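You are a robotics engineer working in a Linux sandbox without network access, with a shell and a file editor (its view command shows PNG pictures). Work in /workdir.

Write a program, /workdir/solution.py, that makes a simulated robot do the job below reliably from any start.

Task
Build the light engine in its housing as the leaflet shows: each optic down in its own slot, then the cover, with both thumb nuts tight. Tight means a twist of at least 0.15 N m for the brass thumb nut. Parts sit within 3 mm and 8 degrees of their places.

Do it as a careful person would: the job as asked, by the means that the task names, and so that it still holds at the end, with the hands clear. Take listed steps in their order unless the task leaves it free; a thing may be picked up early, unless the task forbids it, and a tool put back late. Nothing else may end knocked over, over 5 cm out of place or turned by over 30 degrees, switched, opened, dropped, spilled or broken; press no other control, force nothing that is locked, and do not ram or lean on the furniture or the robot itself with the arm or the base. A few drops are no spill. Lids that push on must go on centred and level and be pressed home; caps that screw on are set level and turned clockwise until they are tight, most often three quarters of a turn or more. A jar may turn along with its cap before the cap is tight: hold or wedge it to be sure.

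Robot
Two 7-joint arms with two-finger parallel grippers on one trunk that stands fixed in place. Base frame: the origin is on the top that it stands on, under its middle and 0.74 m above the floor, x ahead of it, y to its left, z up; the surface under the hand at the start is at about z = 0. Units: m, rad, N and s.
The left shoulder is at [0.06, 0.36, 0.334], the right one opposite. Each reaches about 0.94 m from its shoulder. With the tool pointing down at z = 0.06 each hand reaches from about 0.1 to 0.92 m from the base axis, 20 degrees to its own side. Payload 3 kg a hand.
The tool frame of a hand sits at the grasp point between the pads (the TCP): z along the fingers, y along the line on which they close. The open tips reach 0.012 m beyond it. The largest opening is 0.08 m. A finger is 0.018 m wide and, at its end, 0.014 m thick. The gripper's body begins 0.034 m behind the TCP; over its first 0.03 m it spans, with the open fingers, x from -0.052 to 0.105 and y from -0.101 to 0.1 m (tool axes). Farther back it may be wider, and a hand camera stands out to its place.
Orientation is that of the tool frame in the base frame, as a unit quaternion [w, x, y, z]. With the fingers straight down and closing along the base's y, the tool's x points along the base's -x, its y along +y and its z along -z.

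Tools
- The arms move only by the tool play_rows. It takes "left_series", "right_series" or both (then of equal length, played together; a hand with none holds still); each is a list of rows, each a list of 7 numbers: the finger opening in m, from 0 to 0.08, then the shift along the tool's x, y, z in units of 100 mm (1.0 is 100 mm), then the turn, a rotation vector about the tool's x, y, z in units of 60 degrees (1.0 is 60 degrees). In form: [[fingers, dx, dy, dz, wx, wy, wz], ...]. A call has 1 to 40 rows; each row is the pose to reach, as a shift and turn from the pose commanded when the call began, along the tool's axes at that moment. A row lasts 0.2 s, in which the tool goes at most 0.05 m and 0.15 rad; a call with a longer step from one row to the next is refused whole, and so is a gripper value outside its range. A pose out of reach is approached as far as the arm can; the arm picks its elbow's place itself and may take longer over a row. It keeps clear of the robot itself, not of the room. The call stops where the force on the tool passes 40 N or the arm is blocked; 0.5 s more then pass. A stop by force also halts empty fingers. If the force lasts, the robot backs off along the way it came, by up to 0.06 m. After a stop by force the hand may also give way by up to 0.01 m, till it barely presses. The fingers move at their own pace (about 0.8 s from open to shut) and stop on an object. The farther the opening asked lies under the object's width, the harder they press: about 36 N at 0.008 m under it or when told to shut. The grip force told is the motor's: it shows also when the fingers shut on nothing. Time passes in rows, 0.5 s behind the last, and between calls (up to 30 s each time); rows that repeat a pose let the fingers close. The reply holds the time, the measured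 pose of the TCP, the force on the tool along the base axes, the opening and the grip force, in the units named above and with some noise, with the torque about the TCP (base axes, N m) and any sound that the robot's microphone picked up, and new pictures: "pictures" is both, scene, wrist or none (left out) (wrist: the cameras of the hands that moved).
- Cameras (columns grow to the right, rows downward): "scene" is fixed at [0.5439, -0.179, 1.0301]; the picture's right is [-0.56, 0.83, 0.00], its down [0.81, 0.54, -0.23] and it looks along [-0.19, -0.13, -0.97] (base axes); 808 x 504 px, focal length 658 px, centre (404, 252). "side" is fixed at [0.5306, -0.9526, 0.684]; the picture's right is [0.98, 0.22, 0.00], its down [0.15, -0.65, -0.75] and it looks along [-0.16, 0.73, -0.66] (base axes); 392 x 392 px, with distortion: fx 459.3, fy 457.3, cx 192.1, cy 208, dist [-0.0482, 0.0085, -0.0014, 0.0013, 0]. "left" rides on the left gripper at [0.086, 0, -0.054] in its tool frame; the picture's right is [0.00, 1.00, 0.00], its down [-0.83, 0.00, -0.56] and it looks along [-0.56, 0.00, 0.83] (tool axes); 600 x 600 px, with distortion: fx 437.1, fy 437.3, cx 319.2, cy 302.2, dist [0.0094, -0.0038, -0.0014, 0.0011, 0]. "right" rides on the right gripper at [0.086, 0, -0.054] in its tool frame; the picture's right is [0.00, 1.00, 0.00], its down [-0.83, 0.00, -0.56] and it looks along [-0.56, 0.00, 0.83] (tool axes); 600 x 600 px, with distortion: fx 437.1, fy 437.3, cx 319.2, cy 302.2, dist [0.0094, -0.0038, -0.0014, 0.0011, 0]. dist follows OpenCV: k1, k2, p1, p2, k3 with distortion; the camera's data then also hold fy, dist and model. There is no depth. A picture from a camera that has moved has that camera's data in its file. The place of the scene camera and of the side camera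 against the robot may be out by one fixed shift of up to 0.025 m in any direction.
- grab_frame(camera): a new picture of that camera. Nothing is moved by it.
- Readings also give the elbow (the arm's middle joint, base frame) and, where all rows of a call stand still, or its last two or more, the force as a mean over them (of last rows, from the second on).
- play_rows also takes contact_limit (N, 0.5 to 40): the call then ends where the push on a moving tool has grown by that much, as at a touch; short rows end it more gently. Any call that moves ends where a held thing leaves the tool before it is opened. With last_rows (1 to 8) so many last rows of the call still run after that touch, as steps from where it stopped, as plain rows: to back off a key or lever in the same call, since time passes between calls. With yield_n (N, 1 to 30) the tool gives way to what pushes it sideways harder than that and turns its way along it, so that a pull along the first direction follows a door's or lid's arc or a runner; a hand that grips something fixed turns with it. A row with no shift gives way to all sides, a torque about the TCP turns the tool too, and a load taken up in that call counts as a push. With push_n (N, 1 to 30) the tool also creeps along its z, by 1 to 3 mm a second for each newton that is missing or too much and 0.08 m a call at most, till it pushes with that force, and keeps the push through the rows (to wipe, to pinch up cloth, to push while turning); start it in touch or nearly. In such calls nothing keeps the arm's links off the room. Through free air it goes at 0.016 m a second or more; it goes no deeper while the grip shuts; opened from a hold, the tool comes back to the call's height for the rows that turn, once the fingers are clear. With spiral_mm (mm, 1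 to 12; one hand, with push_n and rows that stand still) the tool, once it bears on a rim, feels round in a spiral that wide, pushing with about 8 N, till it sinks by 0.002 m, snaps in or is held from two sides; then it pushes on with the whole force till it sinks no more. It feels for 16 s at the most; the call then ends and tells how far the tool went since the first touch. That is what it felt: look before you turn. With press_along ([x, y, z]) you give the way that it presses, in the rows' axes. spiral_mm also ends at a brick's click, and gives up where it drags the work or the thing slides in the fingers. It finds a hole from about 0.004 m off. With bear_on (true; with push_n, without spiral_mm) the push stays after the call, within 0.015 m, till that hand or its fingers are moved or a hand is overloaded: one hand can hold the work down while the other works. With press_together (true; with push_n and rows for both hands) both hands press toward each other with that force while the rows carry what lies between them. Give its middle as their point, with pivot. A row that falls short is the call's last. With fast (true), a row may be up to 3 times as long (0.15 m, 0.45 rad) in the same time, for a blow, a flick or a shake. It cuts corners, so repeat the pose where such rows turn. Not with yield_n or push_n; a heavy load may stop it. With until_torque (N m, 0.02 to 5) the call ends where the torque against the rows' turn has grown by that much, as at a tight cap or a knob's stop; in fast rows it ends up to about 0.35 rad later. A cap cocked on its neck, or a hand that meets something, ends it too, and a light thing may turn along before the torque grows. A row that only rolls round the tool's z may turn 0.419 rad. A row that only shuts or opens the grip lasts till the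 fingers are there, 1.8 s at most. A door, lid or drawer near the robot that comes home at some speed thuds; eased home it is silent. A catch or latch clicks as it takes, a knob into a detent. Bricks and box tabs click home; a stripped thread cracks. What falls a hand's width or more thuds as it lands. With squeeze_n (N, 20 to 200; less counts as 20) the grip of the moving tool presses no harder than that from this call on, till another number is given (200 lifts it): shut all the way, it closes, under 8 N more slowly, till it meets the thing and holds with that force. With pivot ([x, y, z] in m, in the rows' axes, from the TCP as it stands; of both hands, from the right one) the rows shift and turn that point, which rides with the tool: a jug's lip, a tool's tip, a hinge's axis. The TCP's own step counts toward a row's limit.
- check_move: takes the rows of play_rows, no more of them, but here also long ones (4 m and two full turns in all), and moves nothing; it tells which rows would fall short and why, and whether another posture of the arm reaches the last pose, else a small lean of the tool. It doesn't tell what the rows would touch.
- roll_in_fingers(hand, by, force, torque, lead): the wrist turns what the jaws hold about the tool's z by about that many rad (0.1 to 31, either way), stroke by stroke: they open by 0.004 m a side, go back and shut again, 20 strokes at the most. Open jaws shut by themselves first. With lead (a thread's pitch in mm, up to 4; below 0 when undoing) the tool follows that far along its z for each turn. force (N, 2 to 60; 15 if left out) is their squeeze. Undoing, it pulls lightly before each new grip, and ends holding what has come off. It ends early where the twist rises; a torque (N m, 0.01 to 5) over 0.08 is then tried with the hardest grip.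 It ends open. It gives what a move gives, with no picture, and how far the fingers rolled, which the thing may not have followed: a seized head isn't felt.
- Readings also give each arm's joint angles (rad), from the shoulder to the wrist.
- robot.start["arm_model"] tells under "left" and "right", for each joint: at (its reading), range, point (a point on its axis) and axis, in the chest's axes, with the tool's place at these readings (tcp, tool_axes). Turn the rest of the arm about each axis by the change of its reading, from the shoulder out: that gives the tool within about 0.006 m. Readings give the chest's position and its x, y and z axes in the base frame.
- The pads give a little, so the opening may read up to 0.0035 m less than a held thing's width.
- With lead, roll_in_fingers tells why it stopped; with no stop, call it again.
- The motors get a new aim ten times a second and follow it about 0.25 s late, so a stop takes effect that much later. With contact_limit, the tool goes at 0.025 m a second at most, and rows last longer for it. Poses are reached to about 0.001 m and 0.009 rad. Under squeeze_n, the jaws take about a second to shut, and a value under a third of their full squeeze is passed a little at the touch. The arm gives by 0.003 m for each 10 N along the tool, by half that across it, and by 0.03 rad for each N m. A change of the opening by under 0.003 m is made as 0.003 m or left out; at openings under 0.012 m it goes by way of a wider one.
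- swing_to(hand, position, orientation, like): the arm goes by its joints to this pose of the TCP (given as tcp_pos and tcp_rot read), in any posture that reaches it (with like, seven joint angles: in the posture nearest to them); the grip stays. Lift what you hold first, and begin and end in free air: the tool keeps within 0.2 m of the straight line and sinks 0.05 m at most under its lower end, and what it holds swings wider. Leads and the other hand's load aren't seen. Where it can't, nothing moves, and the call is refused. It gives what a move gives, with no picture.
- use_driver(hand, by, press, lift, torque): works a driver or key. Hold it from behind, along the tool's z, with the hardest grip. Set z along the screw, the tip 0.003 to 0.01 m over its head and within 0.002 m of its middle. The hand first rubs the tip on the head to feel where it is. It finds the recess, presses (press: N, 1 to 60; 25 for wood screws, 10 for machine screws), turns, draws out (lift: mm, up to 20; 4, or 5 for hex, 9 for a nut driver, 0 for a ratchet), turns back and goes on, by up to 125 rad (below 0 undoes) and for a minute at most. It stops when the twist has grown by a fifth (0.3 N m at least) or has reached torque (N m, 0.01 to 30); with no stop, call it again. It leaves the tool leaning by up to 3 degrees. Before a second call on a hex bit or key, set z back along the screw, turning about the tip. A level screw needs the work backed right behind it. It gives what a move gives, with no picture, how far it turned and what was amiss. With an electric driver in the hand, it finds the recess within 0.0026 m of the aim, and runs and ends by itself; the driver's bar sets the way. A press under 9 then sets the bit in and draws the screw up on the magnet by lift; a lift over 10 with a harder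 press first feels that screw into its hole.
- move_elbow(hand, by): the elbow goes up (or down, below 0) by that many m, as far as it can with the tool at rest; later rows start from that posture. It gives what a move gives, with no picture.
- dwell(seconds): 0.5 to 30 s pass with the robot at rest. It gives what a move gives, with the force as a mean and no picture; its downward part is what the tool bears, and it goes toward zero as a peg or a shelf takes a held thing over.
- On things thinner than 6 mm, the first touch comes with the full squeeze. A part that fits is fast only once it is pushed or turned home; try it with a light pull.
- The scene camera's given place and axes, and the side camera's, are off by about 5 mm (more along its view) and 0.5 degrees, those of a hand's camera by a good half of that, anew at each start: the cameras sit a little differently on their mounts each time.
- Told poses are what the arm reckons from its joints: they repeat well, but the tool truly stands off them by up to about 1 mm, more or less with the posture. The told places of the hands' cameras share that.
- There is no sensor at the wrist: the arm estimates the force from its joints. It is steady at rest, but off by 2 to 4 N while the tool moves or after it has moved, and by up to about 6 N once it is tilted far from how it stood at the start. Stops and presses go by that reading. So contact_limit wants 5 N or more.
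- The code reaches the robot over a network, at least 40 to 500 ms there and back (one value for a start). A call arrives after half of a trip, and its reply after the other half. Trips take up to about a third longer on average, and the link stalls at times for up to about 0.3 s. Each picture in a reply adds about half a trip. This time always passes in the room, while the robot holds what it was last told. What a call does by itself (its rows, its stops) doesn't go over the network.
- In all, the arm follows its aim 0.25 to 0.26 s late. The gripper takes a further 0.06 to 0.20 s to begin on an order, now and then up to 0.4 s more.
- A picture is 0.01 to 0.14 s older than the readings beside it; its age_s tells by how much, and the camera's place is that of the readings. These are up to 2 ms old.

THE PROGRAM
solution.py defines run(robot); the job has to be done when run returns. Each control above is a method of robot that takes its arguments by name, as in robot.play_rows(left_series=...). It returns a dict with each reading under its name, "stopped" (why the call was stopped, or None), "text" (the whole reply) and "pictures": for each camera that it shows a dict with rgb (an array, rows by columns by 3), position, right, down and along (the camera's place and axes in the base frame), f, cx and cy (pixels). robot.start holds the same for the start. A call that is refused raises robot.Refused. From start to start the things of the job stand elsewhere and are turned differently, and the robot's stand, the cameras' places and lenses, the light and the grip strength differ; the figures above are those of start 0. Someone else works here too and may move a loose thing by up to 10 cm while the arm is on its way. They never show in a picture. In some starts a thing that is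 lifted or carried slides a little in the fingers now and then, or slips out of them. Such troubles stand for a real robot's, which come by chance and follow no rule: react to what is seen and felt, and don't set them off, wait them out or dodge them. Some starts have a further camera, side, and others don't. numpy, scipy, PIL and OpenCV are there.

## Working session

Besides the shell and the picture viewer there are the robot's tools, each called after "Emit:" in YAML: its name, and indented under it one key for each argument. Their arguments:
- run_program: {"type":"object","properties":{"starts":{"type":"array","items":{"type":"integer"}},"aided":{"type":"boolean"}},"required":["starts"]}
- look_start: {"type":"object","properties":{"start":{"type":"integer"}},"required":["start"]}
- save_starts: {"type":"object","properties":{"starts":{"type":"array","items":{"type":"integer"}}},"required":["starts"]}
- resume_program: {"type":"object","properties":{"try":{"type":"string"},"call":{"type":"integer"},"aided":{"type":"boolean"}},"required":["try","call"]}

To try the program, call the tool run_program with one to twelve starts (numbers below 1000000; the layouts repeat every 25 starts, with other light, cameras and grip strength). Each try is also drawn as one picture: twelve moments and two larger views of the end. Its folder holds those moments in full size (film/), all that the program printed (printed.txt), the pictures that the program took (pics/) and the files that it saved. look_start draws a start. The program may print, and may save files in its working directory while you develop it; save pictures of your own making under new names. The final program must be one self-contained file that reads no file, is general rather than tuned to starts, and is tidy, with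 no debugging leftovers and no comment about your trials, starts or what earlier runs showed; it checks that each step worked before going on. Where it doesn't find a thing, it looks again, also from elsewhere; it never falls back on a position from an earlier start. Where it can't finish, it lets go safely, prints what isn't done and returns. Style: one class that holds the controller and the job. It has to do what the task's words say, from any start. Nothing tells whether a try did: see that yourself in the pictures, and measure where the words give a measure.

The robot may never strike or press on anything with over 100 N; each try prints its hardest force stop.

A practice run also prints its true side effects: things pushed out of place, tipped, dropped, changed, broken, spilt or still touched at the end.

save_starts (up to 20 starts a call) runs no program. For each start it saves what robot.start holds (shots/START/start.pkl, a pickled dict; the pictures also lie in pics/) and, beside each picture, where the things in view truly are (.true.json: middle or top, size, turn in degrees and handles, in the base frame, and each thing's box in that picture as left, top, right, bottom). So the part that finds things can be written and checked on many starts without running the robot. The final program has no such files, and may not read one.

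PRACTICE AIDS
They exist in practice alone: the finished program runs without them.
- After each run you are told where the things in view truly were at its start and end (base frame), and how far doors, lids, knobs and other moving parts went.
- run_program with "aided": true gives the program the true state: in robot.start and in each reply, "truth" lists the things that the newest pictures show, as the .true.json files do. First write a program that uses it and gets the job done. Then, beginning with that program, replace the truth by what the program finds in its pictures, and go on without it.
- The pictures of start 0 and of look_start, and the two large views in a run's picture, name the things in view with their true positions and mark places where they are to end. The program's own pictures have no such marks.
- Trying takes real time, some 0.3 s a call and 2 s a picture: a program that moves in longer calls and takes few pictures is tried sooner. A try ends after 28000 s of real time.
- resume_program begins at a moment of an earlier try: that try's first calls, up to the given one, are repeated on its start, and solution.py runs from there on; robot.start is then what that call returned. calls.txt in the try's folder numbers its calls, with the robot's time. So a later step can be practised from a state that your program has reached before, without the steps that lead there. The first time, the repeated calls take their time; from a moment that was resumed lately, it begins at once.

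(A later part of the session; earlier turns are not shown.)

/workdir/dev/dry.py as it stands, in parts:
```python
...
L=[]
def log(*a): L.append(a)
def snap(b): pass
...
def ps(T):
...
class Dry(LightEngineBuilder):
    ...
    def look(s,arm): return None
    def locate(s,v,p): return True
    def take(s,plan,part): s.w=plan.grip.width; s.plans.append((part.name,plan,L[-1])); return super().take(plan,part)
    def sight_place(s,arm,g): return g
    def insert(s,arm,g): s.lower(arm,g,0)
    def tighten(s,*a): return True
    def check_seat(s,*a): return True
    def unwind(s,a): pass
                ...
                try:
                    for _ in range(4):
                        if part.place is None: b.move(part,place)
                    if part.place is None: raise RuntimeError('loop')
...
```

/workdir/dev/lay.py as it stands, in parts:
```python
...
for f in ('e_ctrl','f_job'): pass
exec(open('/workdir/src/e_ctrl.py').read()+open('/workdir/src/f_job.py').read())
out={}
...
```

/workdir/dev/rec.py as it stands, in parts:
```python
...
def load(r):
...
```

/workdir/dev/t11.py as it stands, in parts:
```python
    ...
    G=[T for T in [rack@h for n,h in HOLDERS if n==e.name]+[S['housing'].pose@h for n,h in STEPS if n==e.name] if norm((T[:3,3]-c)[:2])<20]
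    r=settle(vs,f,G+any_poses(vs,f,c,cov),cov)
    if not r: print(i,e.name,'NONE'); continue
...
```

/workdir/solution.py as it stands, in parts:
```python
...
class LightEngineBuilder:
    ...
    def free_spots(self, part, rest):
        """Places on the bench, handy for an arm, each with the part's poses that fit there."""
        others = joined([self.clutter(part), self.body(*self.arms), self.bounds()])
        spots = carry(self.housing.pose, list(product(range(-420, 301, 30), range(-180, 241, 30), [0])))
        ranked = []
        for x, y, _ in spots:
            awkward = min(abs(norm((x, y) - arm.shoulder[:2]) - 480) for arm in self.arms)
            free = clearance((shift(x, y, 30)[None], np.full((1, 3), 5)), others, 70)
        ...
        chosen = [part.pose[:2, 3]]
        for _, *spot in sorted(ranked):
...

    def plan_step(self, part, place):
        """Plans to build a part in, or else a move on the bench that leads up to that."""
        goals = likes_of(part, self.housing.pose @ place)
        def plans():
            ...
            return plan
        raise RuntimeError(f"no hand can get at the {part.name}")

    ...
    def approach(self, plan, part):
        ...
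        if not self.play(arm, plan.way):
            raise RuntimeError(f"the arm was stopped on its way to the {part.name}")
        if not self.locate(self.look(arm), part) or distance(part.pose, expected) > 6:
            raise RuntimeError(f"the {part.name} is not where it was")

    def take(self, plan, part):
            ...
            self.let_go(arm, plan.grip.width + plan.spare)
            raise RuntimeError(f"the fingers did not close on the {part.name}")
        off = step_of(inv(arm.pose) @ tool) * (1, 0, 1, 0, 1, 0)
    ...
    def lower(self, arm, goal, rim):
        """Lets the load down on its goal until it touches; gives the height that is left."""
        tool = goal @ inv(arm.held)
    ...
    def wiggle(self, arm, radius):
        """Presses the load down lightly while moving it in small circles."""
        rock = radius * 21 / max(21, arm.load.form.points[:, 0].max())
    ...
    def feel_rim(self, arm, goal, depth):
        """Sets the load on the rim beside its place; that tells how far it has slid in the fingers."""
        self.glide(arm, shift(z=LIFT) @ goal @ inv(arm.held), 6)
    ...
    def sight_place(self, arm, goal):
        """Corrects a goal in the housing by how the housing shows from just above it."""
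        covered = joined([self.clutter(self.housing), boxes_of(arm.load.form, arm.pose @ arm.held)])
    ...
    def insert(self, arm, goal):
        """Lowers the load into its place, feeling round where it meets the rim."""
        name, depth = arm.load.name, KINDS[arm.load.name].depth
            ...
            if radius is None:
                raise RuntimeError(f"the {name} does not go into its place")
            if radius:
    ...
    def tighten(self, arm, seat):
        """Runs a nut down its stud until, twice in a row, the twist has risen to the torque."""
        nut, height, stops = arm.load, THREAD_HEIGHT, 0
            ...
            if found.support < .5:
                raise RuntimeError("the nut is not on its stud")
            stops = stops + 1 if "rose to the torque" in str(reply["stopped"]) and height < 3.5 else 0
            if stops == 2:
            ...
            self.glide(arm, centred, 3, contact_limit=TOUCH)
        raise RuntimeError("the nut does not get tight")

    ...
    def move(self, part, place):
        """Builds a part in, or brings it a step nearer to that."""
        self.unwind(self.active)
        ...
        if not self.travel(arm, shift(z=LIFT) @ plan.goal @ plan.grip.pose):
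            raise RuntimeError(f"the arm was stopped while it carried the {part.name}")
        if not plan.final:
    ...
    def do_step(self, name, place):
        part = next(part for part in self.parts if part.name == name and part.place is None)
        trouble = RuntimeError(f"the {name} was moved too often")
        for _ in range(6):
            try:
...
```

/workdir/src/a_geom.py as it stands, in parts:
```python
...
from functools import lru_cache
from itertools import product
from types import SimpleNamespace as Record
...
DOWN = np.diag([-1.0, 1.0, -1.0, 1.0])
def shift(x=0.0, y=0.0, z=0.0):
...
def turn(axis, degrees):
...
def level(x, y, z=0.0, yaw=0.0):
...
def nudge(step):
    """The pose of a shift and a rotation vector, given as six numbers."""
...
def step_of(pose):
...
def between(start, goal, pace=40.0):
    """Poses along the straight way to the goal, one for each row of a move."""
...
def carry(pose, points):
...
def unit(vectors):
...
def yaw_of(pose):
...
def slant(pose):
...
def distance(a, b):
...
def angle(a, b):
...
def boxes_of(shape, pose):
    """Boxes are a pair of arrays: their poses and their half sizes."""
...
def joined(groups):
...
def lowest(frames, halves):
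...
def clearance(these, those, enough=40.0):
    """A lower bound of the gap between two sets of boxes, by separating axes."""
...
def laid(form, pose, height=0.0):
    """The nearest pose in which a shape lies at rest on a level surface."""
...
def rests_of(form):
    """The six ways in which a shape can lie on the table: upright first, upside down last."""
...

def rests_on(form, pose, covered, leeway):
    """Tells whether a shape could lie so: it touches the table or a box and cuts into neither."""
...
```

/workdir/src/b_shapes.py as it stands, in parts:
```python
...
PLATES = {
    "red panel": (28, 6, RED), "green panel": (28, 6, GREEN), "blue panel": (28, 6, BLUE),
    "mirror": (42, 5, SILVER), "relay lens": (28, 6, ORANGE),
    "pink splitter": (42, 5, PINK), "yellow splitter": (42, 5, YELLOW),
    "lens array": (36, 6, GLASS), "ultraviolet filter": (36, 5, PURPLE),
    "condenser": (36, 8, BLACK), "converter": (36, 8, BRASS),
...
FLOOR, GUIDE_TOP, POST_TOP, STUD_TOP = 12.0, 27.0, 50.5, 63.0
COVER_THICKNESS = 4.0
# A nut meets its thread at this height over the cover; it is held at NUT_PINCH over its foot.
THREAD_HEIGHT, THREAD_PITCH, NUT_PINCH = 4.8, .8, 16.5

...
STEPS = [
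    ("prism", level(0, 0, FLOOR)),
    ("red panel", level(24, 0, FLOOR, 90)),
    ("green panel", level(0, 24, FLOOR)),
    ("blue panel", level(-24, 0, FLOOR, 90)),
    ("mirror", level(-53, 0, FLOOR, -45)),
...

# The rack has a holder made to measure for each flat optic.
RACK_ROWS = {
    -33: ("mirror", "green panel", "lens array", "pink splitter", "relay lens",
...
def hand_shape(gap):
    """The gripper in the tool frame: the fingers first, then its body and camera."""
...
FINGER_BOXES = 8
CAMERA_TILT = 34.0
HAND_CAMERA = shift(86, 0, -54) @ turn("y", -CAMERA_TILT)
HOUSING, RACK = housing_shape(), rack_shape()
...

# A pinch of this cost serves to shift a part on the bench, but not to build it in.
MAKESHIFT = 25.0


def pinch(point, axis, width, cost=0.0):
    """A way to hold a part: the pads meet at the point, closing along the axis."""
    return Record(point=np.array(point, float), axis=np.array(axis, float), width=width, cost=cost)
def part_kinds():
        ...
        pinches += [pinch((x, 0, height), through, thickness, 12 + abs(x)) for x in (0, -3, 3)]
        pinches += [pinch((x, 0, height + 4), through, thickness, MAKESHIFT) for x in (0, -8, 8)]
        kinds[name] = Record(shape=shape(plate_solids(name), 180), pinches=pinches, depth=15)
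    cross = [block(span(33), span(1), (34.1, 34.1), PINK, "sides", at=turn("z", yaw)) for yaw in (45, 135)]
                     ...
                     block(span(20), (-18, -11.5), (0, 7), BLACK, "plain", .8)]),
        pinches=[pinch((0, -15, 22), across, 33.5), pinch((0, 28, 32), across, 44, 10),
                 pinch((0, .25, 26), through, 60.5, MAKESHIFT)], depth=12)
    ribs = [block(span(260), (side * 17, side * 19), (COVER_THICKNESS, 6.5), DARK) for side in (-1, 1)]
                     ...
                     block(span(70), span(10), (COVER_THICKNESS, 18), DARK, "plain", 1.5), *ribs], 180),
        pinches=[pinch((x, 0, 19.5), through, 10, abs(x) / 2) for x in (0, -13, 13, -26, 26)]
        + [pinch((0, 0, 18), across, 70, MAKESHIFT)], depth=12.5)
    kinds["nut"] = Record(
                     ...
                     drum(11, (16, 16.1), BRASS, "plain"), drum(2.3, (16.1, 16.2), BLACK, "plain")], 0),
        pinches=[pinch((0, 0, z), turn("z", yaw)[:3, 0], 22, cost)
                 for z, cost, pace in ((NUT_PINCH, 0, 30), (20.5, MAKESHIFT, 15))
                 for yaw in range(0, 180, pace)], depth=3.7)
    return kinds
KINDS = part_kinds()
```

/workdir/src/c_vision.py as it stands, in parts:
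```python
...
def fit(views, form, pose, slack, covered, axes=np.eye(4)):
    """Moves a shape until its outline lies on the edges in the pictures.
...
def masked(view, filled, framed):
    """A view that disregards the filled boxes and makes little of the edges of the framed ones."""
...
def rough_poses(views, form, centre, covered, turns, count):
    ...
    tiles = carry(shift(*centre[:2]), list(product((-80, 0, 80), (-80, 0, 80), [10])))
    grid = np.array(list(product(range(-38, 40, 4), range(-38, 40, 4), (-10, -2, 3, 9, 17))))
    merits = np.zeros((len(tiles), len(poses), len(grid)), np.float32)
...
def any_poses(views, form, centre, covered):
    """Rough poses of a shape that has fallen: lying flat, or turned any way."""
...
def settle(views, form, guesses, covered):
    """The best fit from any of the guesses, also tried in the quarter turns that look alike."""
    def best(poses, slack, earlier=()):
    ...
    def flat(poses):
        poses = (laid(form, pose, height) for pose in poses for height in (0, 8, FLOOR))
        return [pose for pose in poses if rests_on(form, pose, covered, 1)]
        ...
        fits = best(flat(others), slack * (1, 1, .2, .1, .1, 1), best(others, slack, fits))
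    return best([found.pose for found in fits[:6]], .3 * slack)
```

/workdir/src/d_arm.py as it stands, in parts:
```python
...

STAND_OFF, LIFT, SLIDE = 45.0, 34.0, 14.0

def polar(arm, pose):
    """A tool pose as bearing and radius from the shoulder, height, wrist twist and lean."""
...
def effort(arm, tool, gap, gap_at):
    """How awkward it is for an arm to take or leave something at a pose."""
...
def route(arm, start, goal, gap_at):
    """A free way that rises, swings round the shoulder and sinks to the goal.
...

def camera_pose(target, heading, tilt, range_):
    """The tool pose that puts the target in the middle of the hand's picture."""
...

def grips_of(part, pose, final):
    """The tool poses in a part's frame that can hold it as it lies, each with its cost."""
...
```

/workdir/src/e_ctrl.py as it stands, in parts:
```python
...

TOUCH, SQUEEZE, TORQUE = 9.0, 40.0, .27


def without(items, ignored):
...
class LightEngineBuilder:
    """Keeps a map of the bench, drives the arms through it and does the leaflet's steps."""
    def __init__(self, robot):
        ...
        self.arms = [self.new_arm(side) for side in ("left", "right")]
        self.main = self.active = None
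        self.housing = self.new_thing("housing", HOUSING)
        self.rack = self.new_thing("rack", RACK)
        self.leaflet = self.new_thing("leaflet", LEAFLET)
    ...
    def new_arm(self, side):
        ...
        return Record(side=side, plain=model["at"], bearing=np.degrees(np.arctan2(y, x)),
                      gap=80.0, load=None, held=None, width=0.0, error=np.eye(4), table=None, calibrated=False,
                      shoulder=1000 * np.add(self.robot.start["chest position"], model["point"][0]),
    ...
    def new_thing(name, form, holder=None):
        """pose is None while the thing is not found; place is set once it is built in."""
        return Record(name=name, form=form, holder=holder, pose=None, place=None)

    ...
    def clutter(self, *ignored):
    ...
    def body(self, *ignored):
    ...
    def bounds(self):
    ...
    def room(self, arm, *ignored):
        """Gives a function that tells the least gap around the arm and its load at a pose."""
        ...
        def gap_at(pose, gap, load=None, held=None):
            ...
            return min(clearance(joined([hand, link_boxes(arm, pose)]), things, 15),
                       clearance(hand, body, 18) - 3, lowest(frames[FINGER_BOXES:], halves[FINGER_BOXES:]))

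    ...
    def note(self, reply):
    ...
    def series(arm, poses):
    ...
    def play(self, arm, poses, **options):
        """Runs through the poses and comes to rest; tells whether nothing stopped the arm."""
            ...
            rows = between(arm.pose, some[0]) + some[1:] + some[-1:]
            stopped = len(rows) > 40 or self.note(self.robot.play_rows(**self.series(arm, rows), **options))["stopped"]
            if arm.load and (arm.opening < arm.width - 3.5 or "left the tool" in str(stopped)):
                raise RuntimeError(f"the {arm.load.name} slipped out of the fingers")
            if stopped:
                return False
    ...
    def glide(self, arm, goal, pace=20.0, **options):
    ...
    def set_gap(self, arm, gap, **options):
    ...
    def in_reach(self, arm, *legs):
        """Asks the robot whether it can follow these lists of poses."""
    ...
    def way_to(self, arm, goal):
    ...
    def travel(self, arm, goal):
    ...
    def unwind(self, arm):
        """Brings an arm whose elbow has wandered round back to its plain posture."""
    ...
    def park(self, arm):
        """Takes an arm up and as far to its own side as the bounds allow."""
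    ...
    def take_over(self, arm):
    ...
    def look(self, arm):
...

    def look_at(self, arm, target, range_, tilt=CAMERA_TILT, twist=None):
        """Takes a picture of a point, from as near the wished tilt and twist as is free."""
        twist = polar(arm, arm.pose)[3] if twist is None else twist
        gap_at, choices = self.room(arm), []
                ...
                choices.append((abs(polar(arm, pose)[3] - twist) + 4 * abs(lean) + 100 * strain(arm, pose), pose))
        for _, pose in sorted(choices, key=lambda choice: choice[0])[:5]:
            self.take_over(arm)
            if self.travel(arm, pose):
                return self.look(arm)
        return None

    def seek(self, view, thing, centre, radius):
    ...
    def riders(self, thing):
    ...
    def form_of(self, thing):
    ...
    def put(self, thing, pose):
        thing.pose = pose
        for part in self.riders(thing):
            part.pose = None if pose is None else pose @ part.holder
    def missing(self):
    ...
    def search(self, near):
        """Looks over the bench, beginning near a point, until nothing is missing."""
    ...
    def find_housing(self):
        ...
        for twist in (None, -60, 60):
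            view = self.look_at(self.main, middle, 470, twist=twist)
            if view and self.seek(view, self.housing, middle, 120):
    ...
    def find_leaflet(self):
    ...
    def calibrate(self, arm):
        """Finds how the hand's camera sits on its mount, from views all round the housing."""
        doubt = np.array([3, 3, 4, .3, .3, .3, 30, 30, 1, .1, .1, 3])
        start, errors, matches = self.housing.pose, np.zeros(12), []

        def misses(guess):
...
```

```bash
cd /workdir
python3 - <<'E'
p='src/b_shapes.py'; s=open(p).read()
s=s.replace('''# A pinch of this cost serves to shift a part on the bench, but not to build it in.
MAKESHIFT = 25.0


''','')
s=s.replace('''    """A way to hold a part: the pads''','''    """A firm hold on an upright part: the pads''')
s=s.replace('''        pinches += [pinch((x, 0, height + 4), through, thickness, MAKESHIFT) for x in (0, -8, 8)]
''','')
s=s.replace(''', pinch((0, 28, 32), across, 44, 10),
                 pinch((0, .25, 26), through, 60.5, MAKESHIFT)], depth=12)''',''', pinch((0, 28, 32), across, 44, 10)], depth=12)''')
s=s.replace('''(0, -13, 13, -26, 26)]
        + [pinch((0, 0, 18), across, 70, MAKESHIFT)], depth=12.5)''','''(0, -13, 13, -26, 26)], depth=12.5)''')
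s=s.replace('''        pinches=[pinch((0, 0, z), turn("z", yaw)[:3, 0], 22, cost)
                 for z, cost, pace in ((NUT_PINCH, 0, 30), (20.5, MAKESHIFT, 15))
                 for yaw in range(0, 180, pace)], depth=3.7)''','''        pinches=[pinch((0, 0, NUT_PINCH), turn("z", yaw)[:3, 0], 22) for yaw in range(0, 180, 30)], depth=3.7)''')
open(p,'w').write(s)

p='src/d_arm.py'; s=open(p).read()
s=s[:s.index('def grips_of')]+'''def above_table(tool, gap):
    return slant(tool @ DOWN) < 66 and lowest(*boxes_of(hand_shape(gap), tool)) > .9


def clear_of(form, pose, tool, gap):
    return clearance(boxes_of(hand_shape(gap + 2), tool), boxes_of(form, pose)) > .9


@lru_cache(maxsize=None)
def firm_grips(name):
    """The tool poses, in an upright part's frame, that hold it well enough to build it in."""
    kind, grips = KINDS[name], []
    for hold, sign, tilt in product(kind.pinches, (1, -1), (0,) if name == "nut" else range(-30, 31, 15)):
        yaw = np.degrees(np.arctan2(-sign * hold.axis[0], sign * hold.axis[1]))
        for rise in range(5):
            tool = level(*hold.point, yaw) @ shift(z=rise) @ DOWN @ turn("y", tilt)
            if name == "nut" or clear_of(kind.shape, np.eye(4), tool, hold.width):
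                grips.append(Record(pose=tool, width=hold.width, least=hold.width, cost=hold.cost + abs(tilt) / 2))
                break
    return grips


def face_pairs(form, pose):
    """Opposite faces of a shape's solids that the pads can meet, squarely or held level."""
    for yaw, (piece, core), axis in product(range(0, 1 if form.period else 90, 15), zip(form.solids, form.cores), range(3)):
        like = pose @ turn("z", yaw)
        frame, half = like @ piece.frame, core.copy()
        if axis < 2 and core[0] < piece.half[0]:
            half[axis], half[1 - axis] = piece.half[axis], .01
        normal = frame[:3, axis]
        if piece.half.min() > 1.5 and half[axis] < 36 and abs(normal[2]) < .7:
            for closing in (normal, unit(normal * (1, 1, 0)))[:1 + (half[axis] > 8 and .06 < abs(normal[2]) < .42)]:
                yield Record(pose=like, middle=frame[:3, 3], spans=(frame[:3, :3] * half).T, axis=axis, closing=closing)


def bites(faces, tool, shifts):
    """For each shift of a tool pose, how far the lesser of the pads reaches onto its face."""
    pad, edges = tool[:3, [0, 2]].T * PAD, np.delete(faces.spans, faces.axis, axis=0)
    sides = np.vstack([pad, edges])
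    ways = unit(np.cross(sides, faces.closing)).T
    reach = np.abs(sides @ ways).sum(axis=0) - np.abs(faces.spans[faces.axis] @ ways)
    return np.min(reach - np.abs((carry(tool, (0, 0, 12 - PAD)) + shifts - faces.middle) @ ways), axis=-1)


def loose_grips(form, pose):
    """The tool poses, in a shape's frame, that catch enough of it as it lies to shift it."""
    grips, heights = [], np.arange(45, -10, -.25)
    for faces, tilt in product(face_pairs(form, pose), (0, 15, -15, 28, -28, 43, -43, 50, -50, 60, -60)):
        up = unit((0, 0, 1) - faces.closing * faces.closing[2])
        side, tool = np.cross(up, faces.closing), shift(*faces.middle)
        tool[:3, :3] = np.transpose([side, faces.closing, -up])
        tool = tool @ turn("y", tilt)
        least, width = 2 * norm(faces.spans[faces.axis]), np.ceil(2 * np.abs(faces.spans @ faces.closing).sum() - .1)
        for offset in range(-35, 36, 5):
            shifts = offset * side + heights[:, None] * up
            reached = bites(faces, tool, shifts)
            for bite in (3.7, 6, 11):
                moved = shift(*shifts[np.argmax(reached >= bite)]) @ tool
                if reached.max() >= bite and clear_of(form, faces.pose, moved, width):
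                    lever = norm((carry(moved, (0, 0, PAD)) - carry(pose, form.middle))[:2])
                    cost = (60 + 2 * lever) / bite + slant(tool @ DOWN) / 2 + abs(width - least) + 5 * (least < 9)
                    grips += [Record(pose=inv(pose) @ way, width=width, least=least, cost=cost)
                              for way in (moved, moved @ turn("z", 180)) if above_table(way, width + 6)]
    return sorted(grips, key=lambda grip: grip.cost)


def likes_of(part, pose):
    """The poses in which a part looks the same as in the given one."""
    return [pose @ turn("z", yaw) for yaw in range(0, 360, part.form.period or 30)]


def sits_at(part, pose, place):
    """Tells whether a part in a pose is as good as at a place."""
    off = norm(carry(pose, part.form.middle) - carry(place, part.form.middle))
    turned = min(angle(pose, like) for like in likes_of(part, place)) if part.form.period else slant(pose)
    return off < 2.5 and turned < 6


'''
s=s.replace("STAND_OFF, LIFT, SLIDE = 45.0, 34.0, 14.0","STAND_OFF, LIFT, SLIDE, PAD = 45.0, 34.0, 14.0, 9.0")
open(p,'w').write(s)
E
cat > src/f_job.py <<'E'
    # -------- finding what is lost

    @staticmethod
    def lose(part, *guesses):
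        """Strikes a part off the map; the guesses are poses to try first, the likeliest in front."""
        part.guesses, part.pose, part.holder, part.place = list(guesses), None, None, None

    def look_round(self, target, range_, twists):
        """Takes up to three pictures of a point from different sides."""
        wishes = [(range_, 10, twist) for twist in twists]
        wishes += [(range_ + 60, CAMERA_TILT, 0), (range_ + 130, 10, -60), (range_ + 130, 10, 60)]
        arms, views = sorted(self.arms, key=lambda arm: arm is not self.active), []
        for arm, wish in product(arms, wishes):
            poses = [pose for pose in self.view_poses(arm, target, *wish)
                     if all(distance(pose @ HAND_CAMERA, view.frame) > 50 for view in views)]
            if poses and len(views) < 2:
                self.calibrate(arm)
            if arm.calibrated:
                views += filter(None, [self.look_from(arm, poses)])
            if len(views) == 3:
                break
        return views

    def sight_rack(self, views):
        found = fit(views, self.form_of(self.rack), self.rack.pose, (2, 2, .5, 0, 0, 1),
                    self.clutter(self.rack, *self.riders(self.rack)))
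        log("rack", found.support, found.count, found.pose)  #DEV
        if found.count > 150:
            self.put(self.rack, found.pose if found.support > .55 else None)

    def unexplained(self, views):
        """The views without what the map accounts for."""
        filled = self.clutter(self.housing, self.rack, *(part for part in self.parts if part.name == "cover"))
        return [masked(view, joined([filled, view.robot]), self.clutter()) for view in views]

    def examine(self, part, centre):
        """Seeks a part, lying any way, round a spot; a find has to hold in three more pictures."""
        form, range_ = part.form, 200 + .6 * np.ptp(part.form.points)
        views = self.look_round(centre, range_, (-100, 0, 100))
        if views and self.rack.pose is not None:
            self.sight_rack(views)
        views = self.unexplained(views)
        found = settle(views, form, part.guesses, self.clutter())
        if views and found.share < .75:
            found = settle(views, form, part.guesses + any_poses(views, form, centre, self.clutter()), self.clutter())
            log("candidate", part.name, len(views), found.share, found.proof, found.pose)  #DEV
            if found.share > .5:
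                views += self.unexplained(self.look_round(carry(found.pose, form.middle), range_ - 40, (130, 40, -50)))
                found = settle(views, form, [found.pose], self.clutter())
        log("examined", part.name, len(views), found.share, found.proof, found.pose)  #DEV
        if found.share > .6 and found.proof > 15:
            self.put_found(part, found.pose)

    def put_found(self, part, pose):
        """Enters a part into the map: in its holder or a slot if it sits there, else as it lies."""
        if part.name in PLATES and "panel" not in part.name and part.guesses:
            pose = top_foremost(part.form, pose, part.guesses[0])
        flat = [laid(part.form, pose, height) for height in SURFACES]
        part.pose = next((rest for rest in flat if sits_at(part, pose, rest)), pose)
        if part.home is not None and self.rack.pose is not None and sits_at(part, pose, self.rack.pose @ part.home):
            part.pose, part.holder = self.rack.pose @ part.home, part.home
        for name, place in self.undone():
            if name == part.name != "nut" and sits_at(part, pose, self.housing.pose @ place):
                part.pose, part.place = self.housing.pose @ place, place
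        part.exact = True

    def find(self, thing):
        """Seeks a thing where it was last, then from high up, then spot by spot from close by."""
        last = thing.guesses[0] if thing.guesses else self.housing.pose
        x, y, _ = carry(inv(self.housing.pose) @ last, thing.form.middle)
        steps = sorted(product(range(-1000, 1001, 200), repeat=2), key=norm)
        spots = [carry(self.housing.pose, (x + dx, y + dy, 15)) for dx, dy in steps
                 if thing is not self.rack and (dx == dy == 0 or -680 < x + dx < 520 and -260 < y + dy < 340)]
        if spots and thing.guesses:
            self.examine(thing, spots[0])
        if thing.pose is None:
            self.search(last[:3, 3])
        for spot in spots:
            if thing.pose is None:
                self.examine(thing, spot)
        if thing.pose is None:
            raise LookupError(f"the {thing.name} is not to be found")

    # -------- planning

    def takes(self, part, pose, grips):
        """Those grips with which an arm can get at a part in a pose, each with its cost."""
        for arm in self.arms:
            gap_at, twist = self.room(arm, part, *self.arms), polar(arm, arm.pose)[3]
            bother = 10 * (arm is not self.active) + 30 * (not arm.calibrated)
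            for grip in grips:
                tool = pose @ grip.pose
                cost = bother + grip.cost + effort(arm, tool, grip.width + 6, gap_at)
                if cost < np.inf:
                    cost += sum(4 + 10 * (angle(tool, failed.tool) < 10) for failed in self.failures if failed.arm is arm)
                    yield Record(cost=cost + .01 * abs(polar(arm, tool)[3] - twist),
                                 arm=arm, part=part, grip=grip, tool=tool, gap_at=gap_at)

    @staticmethod
    def options(takes, goals):
        """The takes, each with the two goals at which it can leave the part most easily."""
        fitting = (take for take in takes if goals and above_table(goals[0] @ take.grip.pose, take.grip.width + 6))
        for take in islice(fitting, 150):
            arm, grip = take.arm, take.grip
            costs = [take.cost + effort(arm, goal @ grip.pose, grip.width + 6, take.gap_at)
                     + .03 * norm(polar(arm, goal @ grip.pose)[3:] - polar(arm, take.tool)[3:]) for goal in goals]
            for index in np.argsort(costs)[:2]:
                if costs[index] < np.inf:
                    yield Record(**{**vars(take), "cost": costs[index], "goal": goals[index]})

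    def plan(self, takes, goals):
        """The easiest option that has free ways to the part and on to its goal, with reach to spare."""
        tried = []
        for plan in sorted(self.options(takes, goals), key=lambda option: option.cost):
            arm, part, grip, take, put = plan.arm, plan.part, plan.grip, plan.tool, plan.goal @ plan.grip.pose
            if len(tried) == 20 or any(other.arm is arm and angle(other.tool, take) + angle(other.goal, plan.goal) < 10
                                       for other in tried):
                continue
            tried.append(plan)
            self.take_over(arm)
            gap_at = self.room(arm, part)
            ready, clear = take @ shift(z=-STAND_OFF), put @ shift(z=-STAND_OFF)
            lifted, hover = shift(z=LIFT) @ take, shift(z=LIFT) @ put
            legs = [self.way_to(arm, ready), between(ready, take), *around(take), between(take, lifted),
                    route(arm, lifted, hover, lambda pose: gap_at(pose, grip.width, part, inv(grip.pose))),
                    between(hover, put), *around(put), between(put, clear)]
            log("option", arm.side, part.name, plan.cost, ps(grip.pose), all(legs), polar(arm, take).round().astype(int).tolist(), polar(arm, put).round().astype(int).tolist())  #DEV
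            if all(legs) and self.in_reach(arm, *legs):
                plan.way = legs[0]
                plan.spare = 24 if min(gap_at(take, grip.width + wider) for wider in (6, 24)) > 6 else 6
                plan.spare = plan.spare if above_table(take, grip.width + plan.spare) else 6
                return plan
        return None

    def free_spots(self, part, rest):
        """Places on the bench, handy for an arm, each with the part's poses that fit there."""
        others = joined([self.clutter(part), self.body(*self.arms), self.bounds()])
        spots = carry(self.housing.pose, list(product(range(-420, 301, 30), range(-180, 241, 30), [0])))
        ranked = []
        for x, y, _ in spots:
            awkward = min(abs(norm((x, y) - arm.shoulder[:2]) - 480) for arm in self.arms)
            free = clearance((shift(x, y, 30)[None], np.full((1, 3), 5)), others, 70)
            ranked.append((.1 * norm((x, y) - self.housing.pose[:2, 3]) + .2 * awkward - free, x, y))
        chosen = [part.pose[:2, 3]]
        for _, *spot in sorted(ranked):
            if all(norm(np.subtract(spot, other)) > 70 for other in chosen) and len(chosen) < 10:
                poses = [level(*spot, 0, yaw) @ rest for yaw in range(0, 360, 30)]
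                poses = [pose for pose in poses if clearance(boxes_of(part.form, pose), others) > 15]
                if poses:
                    chosen.append(spot)
                    yield poses

    def shifts(self, part, aims):
        """Plans that move a part to a free spot; each aim is a way to lie and a test for the pose."""
        takes = sorted(self.takes(part, part.pose, loose_grips(part.form, part.pose)), key=lambda take: take.cost)
        log("takes", part.name, len(takes))  #DEV
        for rest, serves in aims:
            if any(above_table(rest @ take.grip.pose, take.grip.width + 6) for take in takes):
                for poses in self.free_spots(part, rest):
                    yield self.plan(takes, list(filter(serves, poses)))

    def aims(self, part, goals):
        """How to leave a part on the bench: fit to be built in, fit to be stood up, or just in the open."""
        upright, *lying = rests_of(part.form)
        yield upright, lambda pose: any(self.options(self.takes(part, pose, firm_grips(part.name)), goals))
        if slant(part.pose) > 30:
            for rest in lying:
                grips = [grip for grip in loose_grips(part.form, rest) if above_table(grip.pose, grip.width + 6)]
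                yield rest, lambda pose: any(self.takes(part, pose, grips))
            yield from ((rest, np.any) for rest in lying)

    def clearing(self, part, pose):
        """Plans that take away what lies near a pose of a part."""
        gaps = [(clearance(boxes_of(other.form, other.pose), boxes_of(part.form, pose), 100), other)
                for other in without(self.parts, [part]) if other.place is None and other.pose is not None]
        for gap, other in sorted(gaps, key=lambda pair: pair[0]):
            if gap < 100:
                yield from self.shifts(other, [(rest, np.any) for rest in rests_of(other.form)])

    def plan_step(self, part, place):
        """Plans to build a part in, or else a move on the bench that leads up to that."""
        goals, grips = likes_of(part, self.housing.pose @ place), firm_grips(part.name)
        plan = self.plan(self.takes(part, part.pose, grips), goals) if slant(part.pose) < 2 else None
        if plan:
            return plan, True
        crowded = not any(self.takes(part, goals[0], grips))
        for plan in filter(None, chain(self.clearing(part, goals[0]) if crowded else (),
                                       self.shifts(part, self.aims(part, goals)), self.clearing(part, part.pose))):
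            return plan, False
        raise RuntimeError(f"no hand can get at the {part.name}")

    # -------- handling

    def approach(self, plan):
        """Goes to the part, makes sure that it is where the plan has it and measures it anew."""
        arm, part, expected = plan.arm, plan.part, plan.part.pose
        arm.gap = 80.0
        if not self.play(arm, plan.way):
            raise RuntimeError(f"the arm was stopped on its way to the {part.name}")
        view = self.look(arm)
        if part.holder is not None:
            self.sight_rack([view])
        if part.pose is not None:
            slack = np.array((.4, .4, 0, 0, 0, .7) if part.exact else (3, 3, 0, 0, 0, 3))
            found = fit([view], part.form, part.pose, slack * (1, 1, 1, 1, 1, part.form.period > 0), self.clutter(part))
            log("locate", part.name, found.support, found.count, found.pose, inv(part.pose) @ found.pose)  #DEV
            if found.support > (.35 if part.exact else .5):
                part.pose = found.pose
            elif found.count > 25 or not part.exact:
                self.lose(part, expected)
        if part.pose is None or distance(part.pose, expected) > 6:
            raise RuntimeError(f"the {part.name} is not where it was")

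    def take(self, plan):
        arm, part, grip = plan.arm, plan.part, plan.grip
        tool = part.pose @ grip.pose
        self.set_gap(arm, grip.width + plan.spare)
        self.glide(arm, tool @ shift(z=-26))
        if self.glide(arm, tool, 3, contact_limit=TOUCH) or distance(arm.pose, tool) < 2.5:
            self.set_gap(arm, 0, squeeze_n=SQUEEZE)
        log("gripped", arm.opening, arm.force, inv(tool) @ arm.pose)  #DEV
        if not grip.least - 3 < arm.opening < grip.width + 1.5:
            self.let_go(arm, grip.width + plan.spare)
            self.lose(part, part.pose)
            raise RuntimeError(f"the fingers did not close on the {part.name}")
        off = step_of(inv(arm.pose) @ tool) * (1, 0, 1, 0, 1, 0)
        arm.load, arm.held, arm.width = part, nudge(off) @ inv(grip.pose), min(arm.opening, grip.least)
        part.holder, part.exact = None, False
        if not self.glide(arm, shift(z=LIFT) @ arm.pose, 5, contact_limit=2 * TOUCH) and arm.touched:
            raise RuntimeError(f"the {part.name} does not come free")

    def let_go(self, arm, gap):
        arm.load = arm.held = None
        self.set_gap(arm, gap)
        self.glide(arm, arm.pose @ shift(z=-STAND_OFF), 12)

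    def lower(self, arm, goal, rim):
        """Lets the load down on its goal until it touches; gives the height that is left."""
        tool = goal @ inv(arm.held)
        for _ in range(3):
            poses = between(arm.pose, shift(z=arm.pose[2, 3] - tool[2, 3]) @ tool, 2)
            for height, pace in ((rim + 2, 2.5), (rim - 3, 1.2), (3, 2.5), (-1, .9)):
                if -1 <= height < poses[-1][2, 3] - tool[2, 3]:
                    poses += between(poses[-1], shift(z=height) @ tool, pace)
            self.play(arm, poses, contact_limit=TOUCH)
            *aside, height = (arm.pose - tool)[:3, 3]
            log("lowered", height, inv(tool) @ arm.pose, arm.force, arm.joints[:4])  #DEV
            if norm(aside) < 2.5 and (arm.touched or height < 1.5):
                return height
            self.glide(arm, shift(z=5) @ arm.pose, 6)
        raise RuntimeError(f"the arm does not get the {arm.load.name} to its place")

    def wiggle(self, arm, radius):
        """Presses the load down lightly while moving it in small circles."""
        rock = radius * 21 / max(21, arm.load.form.points[:, 0].max())
        centre = shift(*arm.pose[:3, 3])
        poses = [centre @ level(radius * np.cos(1.05 * row), radius * np.sin(1.05 * row), 0, rock * np.sin(.6 * row))
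                 @ inv(centre) @ arm.pose for row in range(12)]
        self.play(arm, poses + [arm.pose], push_n=6, press_along=(-arm.pose[2, :3]).tolist())

    def feel_rim(self, arm, goal, depth):
        """Sets the load on the rim beside its place; that tells how far it has slid in the fingers."""
        self.glide(arm, shift(z=LIFT) @ goal @ inv(arm.held), 6)
        height = self.lower(arm, goal @ shift(y=3.2), depth)
        self.glide(arm, shift(z=5) @ arm.pose, 6)
        return height

    def sight_place(self, arm, goal):
        """Corrects a goal in the housing by how the housing shows from just above it."""
        covered = joined([self.clutter(self.housing), boxes_of(arm.load.form, arm.pose @ arm.held)])
        found = fit([self.look(arm)], HOUSING, self.housing.pose, (.8, .8, .5, 0, 0, .15), covered)
        log("housing", found.support, found.count, inv(goal) @ found.pose @ inv(self.housing.pose) @ goal)  #DEV
        return found.pose @ inv(self.housing.pose) @ goal if found.support > .6 else goal

    def insert(self, arm, goal):
        """Lowers the load into its place, feeling round where it meets the rim."""
        name, depth = arm.load.name, KINDS[arm.load.name].depth
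        rim = height = self.lower(arm, goal, depth)
        for radius in (1, 1.2, 0, 1, 1.7, 2.4, None):
            if height < min(2.5, depth / 2) or rim - height > max(depth - 4.5, depth / 2):
                return
            if radius is None:
                raise RuntimeError(f"the {name} does not go into its place")
            if radius:
                self.wiggle(arm, radius)
            else:
                rim = self.feel_rim(arm, goal, depth)
            height = self.lower(arm, goal, depth)

    def tighten(self, arm, seat):
        """Runs a nut down its stud until, twice in a row, the twist has risen to the torque."""
        nut, height, stops = arm.load, THREAD_HEIGHT, 0
        nut.pose, arm.load, arm.held = seat, None, None
        for turns in (.5, *[4.9] * 7):
            reply = self.note(self.robot.roll_in_fingers(
                hand=arm.side, by=2 * np.pi * turns, lead=THREAD_PITCH, torque=TORQUE))
            arm.gap = arm.opening
            found = fit([self.look(arm)], nut.form, seat @ shift(z=height), (1, 1, 2, 0, 0, 0), joined([]))
            height = found.pose[2, 3] - seat[2, 3]
            log("nut", found.support, found.count, inv(seat) @ found.pose, inv(seat) @ arm.pose)  #DEV
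            if found.support < .5:
                raise RuntimeError("the nut is not on its stud")
            stops = stops + 1 if "rose to the torque" in str(reply["stopped"]) and height < 3.5 else 0
            if stops == 2:
                return
            centred = level(*seat[:2, 3], found.pose[2, 3] + NUT_PINCH, yaw_of(arm.pose @ DOWN)) @ DOWN
            self.glide(arm, centred, 3, contact_limit=TOUCH)
        raise RuntimeError("the nut does not get tight")

    def set_down(self, arm, goal):
        """Lets the load down on the bench; a touch that comes early has to come again."""
        if self.lower(arm, goal, 0) > 2:
            self.lower(arm, goal, 0)

    def set_aside(self, plan):
        """Gets rid of a load gently: on a free spot of the bench, or else right where it is."""
        arm, part = plan.arm, plan.part
        self.glide(arm, shift(z=LIFT) @ arm.pose, 5, contact_limit=2 * TOUCH)
        rest = max(rests_of(part.form), key=lambda pose: pose[2, :3] @ (arm.pose @ arm.held)[2, :3])
        for poses in () if arm.touched else self.free_spots(part, rest):
            for option in self.options([plan], poses):
                if self.travel(arm, shift(z=LIFT) @ option.goal @ plan.grip.pose):
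                    self.set_down(arm, option.goal)
                    return
        self.glide(arm, shift(z=-arm.pose[2, 3]) @ arm.pose, 2.5, contact_limit=TOUCH)

    def check_seat(self, views, part):
        """Looks whether a part sits in its place; if that is in doubt, it counts as lost."""
        sway = min(3, 200 / np.ptp(part.form.points))
        found = fit(views, part.form, part.pose, (1.5, 1.5, 3, sway, sway, sway), self.clutter(part))
        log("seat", part.name, len(views), found.support, found.share, found.count, inv(part.pose) @ found.pose)  #DEV
        if found.share < .6 or not sits_at(part, found.pose, part.pose):
            self.lose(part, part.pose)

    def build_in(self, arm, goal):
        seat = self.sight_place(arm, goal)
        if arm.load.name == "nut":
            self.insert(arm, seat @ shift(z=THREAD_HEIGHT))
            self.tighten(arm, seat)
        else:
            self.insert(arm, seat)

    def move(self, plan, leave):
        """Takes a part, carries it to the plan's goal and leaves it there; the hand ends empty."""
        arm, part = plan.arm, plan.part
        self.approach(plan)
        origin = part.pose
        try:
            self.take(plan)
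            if not any(self.travel(arm, shift(z=LIFT) @ plan.goal @ plan.grip.pose) for _ in range(2)):
                raise RuntimeError(f"the arm was stopped while it carried the {part.name}")
            leave(arm, plan.goal)
        except (RuntimeError, self.robot.Refused):
            if part.pose is not None:
                with suppress(RuntimeError, self.robot.Refused):
                    if arm.load:
                        self.set_aside(plan)
                self.lose(part, arm.pose @ inv(plan.grip.pose), origin, plan.goal)
                self.let_go(arm, max(arm.gap, plan.grip.width + 6))
            raise
        part.pose = plan.goal
        self.let_go(arm, max(arm.gap, plan.grip.width + 6))

    # -------- the job

    def advance(self, part, place):
        """Builds a part in, or brings it a step nearer to that."""
        self.unwind(self.active)
        plan, final = self.plan_step(part, place)
        arm = plan.arm
        if not arm.calibrated:
            self.calibrate(arm)
            return
        self.failures.append(plan)
        self.move(plan, self.build_in if final else self.set_down)
        self.failures.pop()
        if not final:
            self.lose(plan.part, plan.goal)
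            return
        part.place = place
        if part.name != "nut":
            twist, views = polar(arm, arm.pose)[3], [self.look(arm)]
            views += filter(None, [self.look_at(arm, carry(part.pose, part.form.middle), 140 + .7 * np.ptp(part.form.points),
                                                10, twist - np.copysign(70, twist))])
            self.check_seat(views, part)

    def undone(self):
        return [(name, place) for name, place in STEPS if all(part.place is not place for part in self.parts)]

    def do_step(self, name, place):
        self.failures, trouble = [], f"the {name} was moved too often"
        for _ in range(ATTEMPTS):
            try:
                snap(self)  #DEV
                spare = [part for part in self.parts if part.name == name and part.place is None]
                spare.sort(key=lambda part: (part.holder is not None, part.pose is None))
                for thing in self.missing():
                    if thing.pose is None and (thing.guesses or thing is self.rack or spare and thing is spare[0]):
                        self.find(thing)
                if any(part.place is place for part in self.parts):
                    return
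                if spare[0].pose is not None and spare[0].place is None:
                    self.advance(spare[0], place)
            except (RuntimeError, self.robot.Refused) as setback:
                log("SETBACK", setback)  #DEV
                trouble = setback
        raise RuntimeError(trouble)

    def inspect(self):
        """Looks over all the optics once more."""
        views = self.look_round(carry(self.housing.pose, (-60, 30, 30)), 330, (-100, 0, 100))
        for part in self.parts:
            if views and part.place is not None:
                self.check_seat(views, part)

    def survey(self):
        self.find_housing()
        self.find_leaflet()
        self.calibrate(self.main)
        self.search(carry(self.housing.pose, (-60, 190, 0)))
        for t in self.things:  #DEV
            if t.holder is None: log("MAP", t.name, t.pose)  #DEV

    def build(self):
        try:
            self.survey()
            for step in STEPS[:OPTICS]:
                log("STEP", step[0])  #DEV
                self.do_step(*step)
            self.inspect()
            for step in self.undone():
                log("STEP", step[0])  #DEV
                self.do_step(*step)
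        except (RuntimeError, LookupError, self.robot.Refused) as trouble:
            log("GAVEUP", _tb.format_exc())  #DEV
            print(f"Stopped: {trouble}. Not done: {', '.join(name for name, _ in self.undone())}.")
        else:
            print("All optics sit in their slots, the cover is on and both thumb nuts are tight.")
        with suppress(self.robot.Refused):
            if self.active:
                self.park(self.active)


def run(robot):
    LightEngineBuilder(robot).build()
E
python3 - <<'E'
p='/workdir/src/e_ctrl.py'; s=open(p).read()
def rep(a,b):
    global s
    assert s.count(a)==1,a; s=s.replace(a,b)
rep("TOUCH, SQUEEZE, TORQUE = 9.0, 40.0, .27","TOUCH, SQUEEZE, TORQUE = 9.0, 40.0, .27\nATTEMPTS = 16")
rep("        self.main = self.active = None\n","        self.main = self.active = None\n        self.failures = []\n")
rep("gap=80.0, load=None,","gap=80.0, touched=False, load=None,")
rep("holder=holder, pose=None, place=None)","home=holder, holder=holder, pose=None, place=None,\n                      exact=holder is not None, guesses=[])")
rep("""clearance(hand, body, 18) - 3, lowest(frames[FINGER_BOXES:], halves[FINGER_BOXES:]))""","""clearance(hand, body, 18) - 3, lowest(hand[0][FINGER_BOXES:], hand[1][FINGER_BOXES:]))""")
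rep("""            stopped = len(rows) > 40 or self.note(self.robot.play_rows(**self.series(arm, rows), **options))["stopped"]
            if arm.load and (arm.opening < arm.width - 3.5 or "left the tool" in str(stopped)):
                raise RuntimeError(f"the {arm.load.name} slipped out of the fingers")
""","""            stopped = self.note(self.robot.play_rows(**self.series(arm, rows), **options))["stopped"] or ""
            arm.touched = "as much as was asked" in stopped or "passed its limit" in stopped
            if arm.load and (arm.opening < max(arm.width - 3.5, 1) or "left the tool" in stopped):
                lost, arm.load = arm.load, None
                raise RuntimeError(f"the {lost.name} slipped out of the fingers")
""")
rep('''    def look_at(self, arm, target, range_, tilt=CAMERA_TILT, twist=None):
        """Takes a picture of a point, from as near the wished tilt and twist as is free."""
''','''    def view_poses(self, arm, target, range_, tilt=CAMERA_TILT, twist=None):
        """Free poses that look at a point, those nearest to the wished tilt and twist first."""
''')
rep('''        for _, pose in sorted(choices, key=lambda choice: choice[0])[:5]:
            self.take_over(arm)
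            if self.travel(arm, pose):
                return self.look(arm)
        return None
''','''        return [pose for _, pose in sorted(choices, key=lambda choice: choice[0])]

    def look_from(self, arm, poses):
        for pose in poses[:5]:
            self.take_over(arm)
            if self.travel(arm, pose):
                return self.look(arm)
        return None

    def look_at(self, arm, *wish):
        return self.look_from(arm, self.view_poses(arm, *wish))
''')
rep("470, twist=twist)","470, CAMERA_TILT, twist)")
rep('''from views all round the housing."""
''','''from views all round the housing."""
        if arm.calibrated:
            return
''')
rep("        thing.pose = pose\n        for part","        thing.pose, thing.exact = pose, False\n        for part")
s=s.rstrip('\n')+'\n\n'
open(p,'w').write(s)

p='/workdir/src/a_geom.py'; s=open(p).read()
rep("from itertools import product","from itertools import chain, islice, product")
rep('''def rests_on(''','''def top_foremost(form, pose, before):
    """Of the two ends of a plain plate that has toppled, takes the one for its top that likely is."""
    way = carry(pose, form.middle) - carry(before, form.middle)
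    if pose[:3, 2] @ (before[:3, 2] + .5 * unit(way * (1, 1, 0))) > 0:
        return pose
    return pose @ shift(*2 * form.middle) @ turn("x", 180)


def rests_on(''')
open(p,'w').write(s)

p='/workdir/src/b_shapes.py'; s=open(p).read()
rep("COVER_THICKNESS = 4.0\n","COVER_THICKNESS = 4.0\nSURFACES = (0, COVER_THICKNESS, 8, FLOOR, POST_TOP + COVER_THICKNESS)\n")
rep("\n# The rack has a holder","OPTICS = 16\n\n# The rack has a holder")
open(p,'w').write(s)

p='/workdir/src/d_arm.py'; s=open(p).read()
rep('''def camera_pose(''','''def around(pose):
    """One-pose legs a little to each side of a pose."""
    return [[shift(x, y, -3) @ pose] for x, y in ((6, 0), (0, 6), (-6, 0), (0, -6))]


def camera_pose(''')
open(p,'w').write(s)

p='/workdir/src/c_vision.py'; s=open(p).read()
rep("(-10, -2, 3, 9, 17)","(-10, -2, 3, 9, 17, 44)")
rep("for height in (0, 8, FLOOR))","for height in SURFACES)")
rep("    return best([found.pose for found in fits[:6]], .3 * slack)","    return (*best([found.pose for found in fits[:6]], .3 * slack), Record(pose=None, share=0.0, proof=0.0))[0]")
open(p,'w').write(s)

p='/workdir/dev/t11.py'; s=open(p).read()
rep("r=settle(vs,f,G+any_poses(vs,f,c,cov),cov)","r=[x for x in [settle(vs,f,G+any_poses(vs,f,c,cov),cov)] if x.share]")
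open(p,'w').write(s)

p='/workdir/dev/dry.py'; s=open(p).read()
rep("    def locate(s,v,p): return True\n","    def approach(s,plan): plan.arm.gap=80.; s.play(plan.arm,plan.way)\n")
rep("def take(s,plan,part): s.w=plan.grip.width; s.plans.append((part.name,plan,L[-1])); return super().take(plan,part)","def move(s,plan,leave): s.w=plan.grip.width; plan.final=leave==s.build_in; s.plans.append((plan.part.name,plan,L[-1])); return super().move(plan,leave)\n    def lose(s,p,*g): p.pose=g[0]; p.holder=None")
rep("def tighten(s,*a): return True","def tighten(s,*a): return True\n    def look_at(s,*a): return None")
rep("b.move(part,place)","b.advance(part,place)")
rep("for _ in range(4):","for _ in range(6):")
open(p,'w').write(s)
E
python3 build.py dev && time bash dev/dry2.sh "range(25)" 0,15,16,17,18
```

```text
1789 lines
0 17s prism>:31 objec>:15 nut>:35
1 2s prism*:35 objec*:28 nut*:34
2 2s prism:51 objec:58 nut*:12 nut*:36
3 2s objec*:5 cover*:14 nut*:14
4 2s prism*:22 objec*:41 cover*:6 nut*:8 nut*:25
5 2s prism*:25 objec*:19 nut*:29
6 2s nut*:8 nut*:25
7 1s objec*:19 cover*:22 nut*:8 nut*:27
8 7s prism*:27 objec>*:14 objec*:11 cover*:13 nut*:10 nut*:25
9 2s prism*:22 objec*:26 cover*:7 nut*:45
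10 6s objec>:25 nut*:8
11 7s objec>:38 objec*:7 nut*:19
12 7s prism*:28 objec>:41 objec*:39 cover*:27 nut*:8 nut*:26
13 12s objec*:61 cover>*:24 cover*:9 nut*:19 nut>*:18 nut*:8
14 6s prism*:43 objec*:40 cover*:6 nut>*:41 nut*:9 nut*:9
15 2s prism*:22 objec*:10 cover*:16 nut*:11 nut*:25
16 8s objec*:5 cover*:6 nut*:8 nut>*:18 nut*:24
17 8s objec*:39 cover*:24 nut*:8 nut>*:46 nut*:25
18 10s objec>:52 objec*:10 cover*:7 nut*:8 nut>*:27 nut*:26
19 6s objec>:28 cover*:21
20 12s prism*:23 objec>*:15 objec*:27 cover*:30 nut>:24 nut*:35
21 7s objec>:55 objec*:18 cover*:9 nut*:13
22 8s objec*:6 cover*:13 nut*:9 nut>*:24 nut*:25
23 2s objec*:9 cover*:7 nut*:9
24 2s prism*:22 objec*:12 cover*:16
real	1m30.402s
user	2m22.191s
sys	0m0.262s
```

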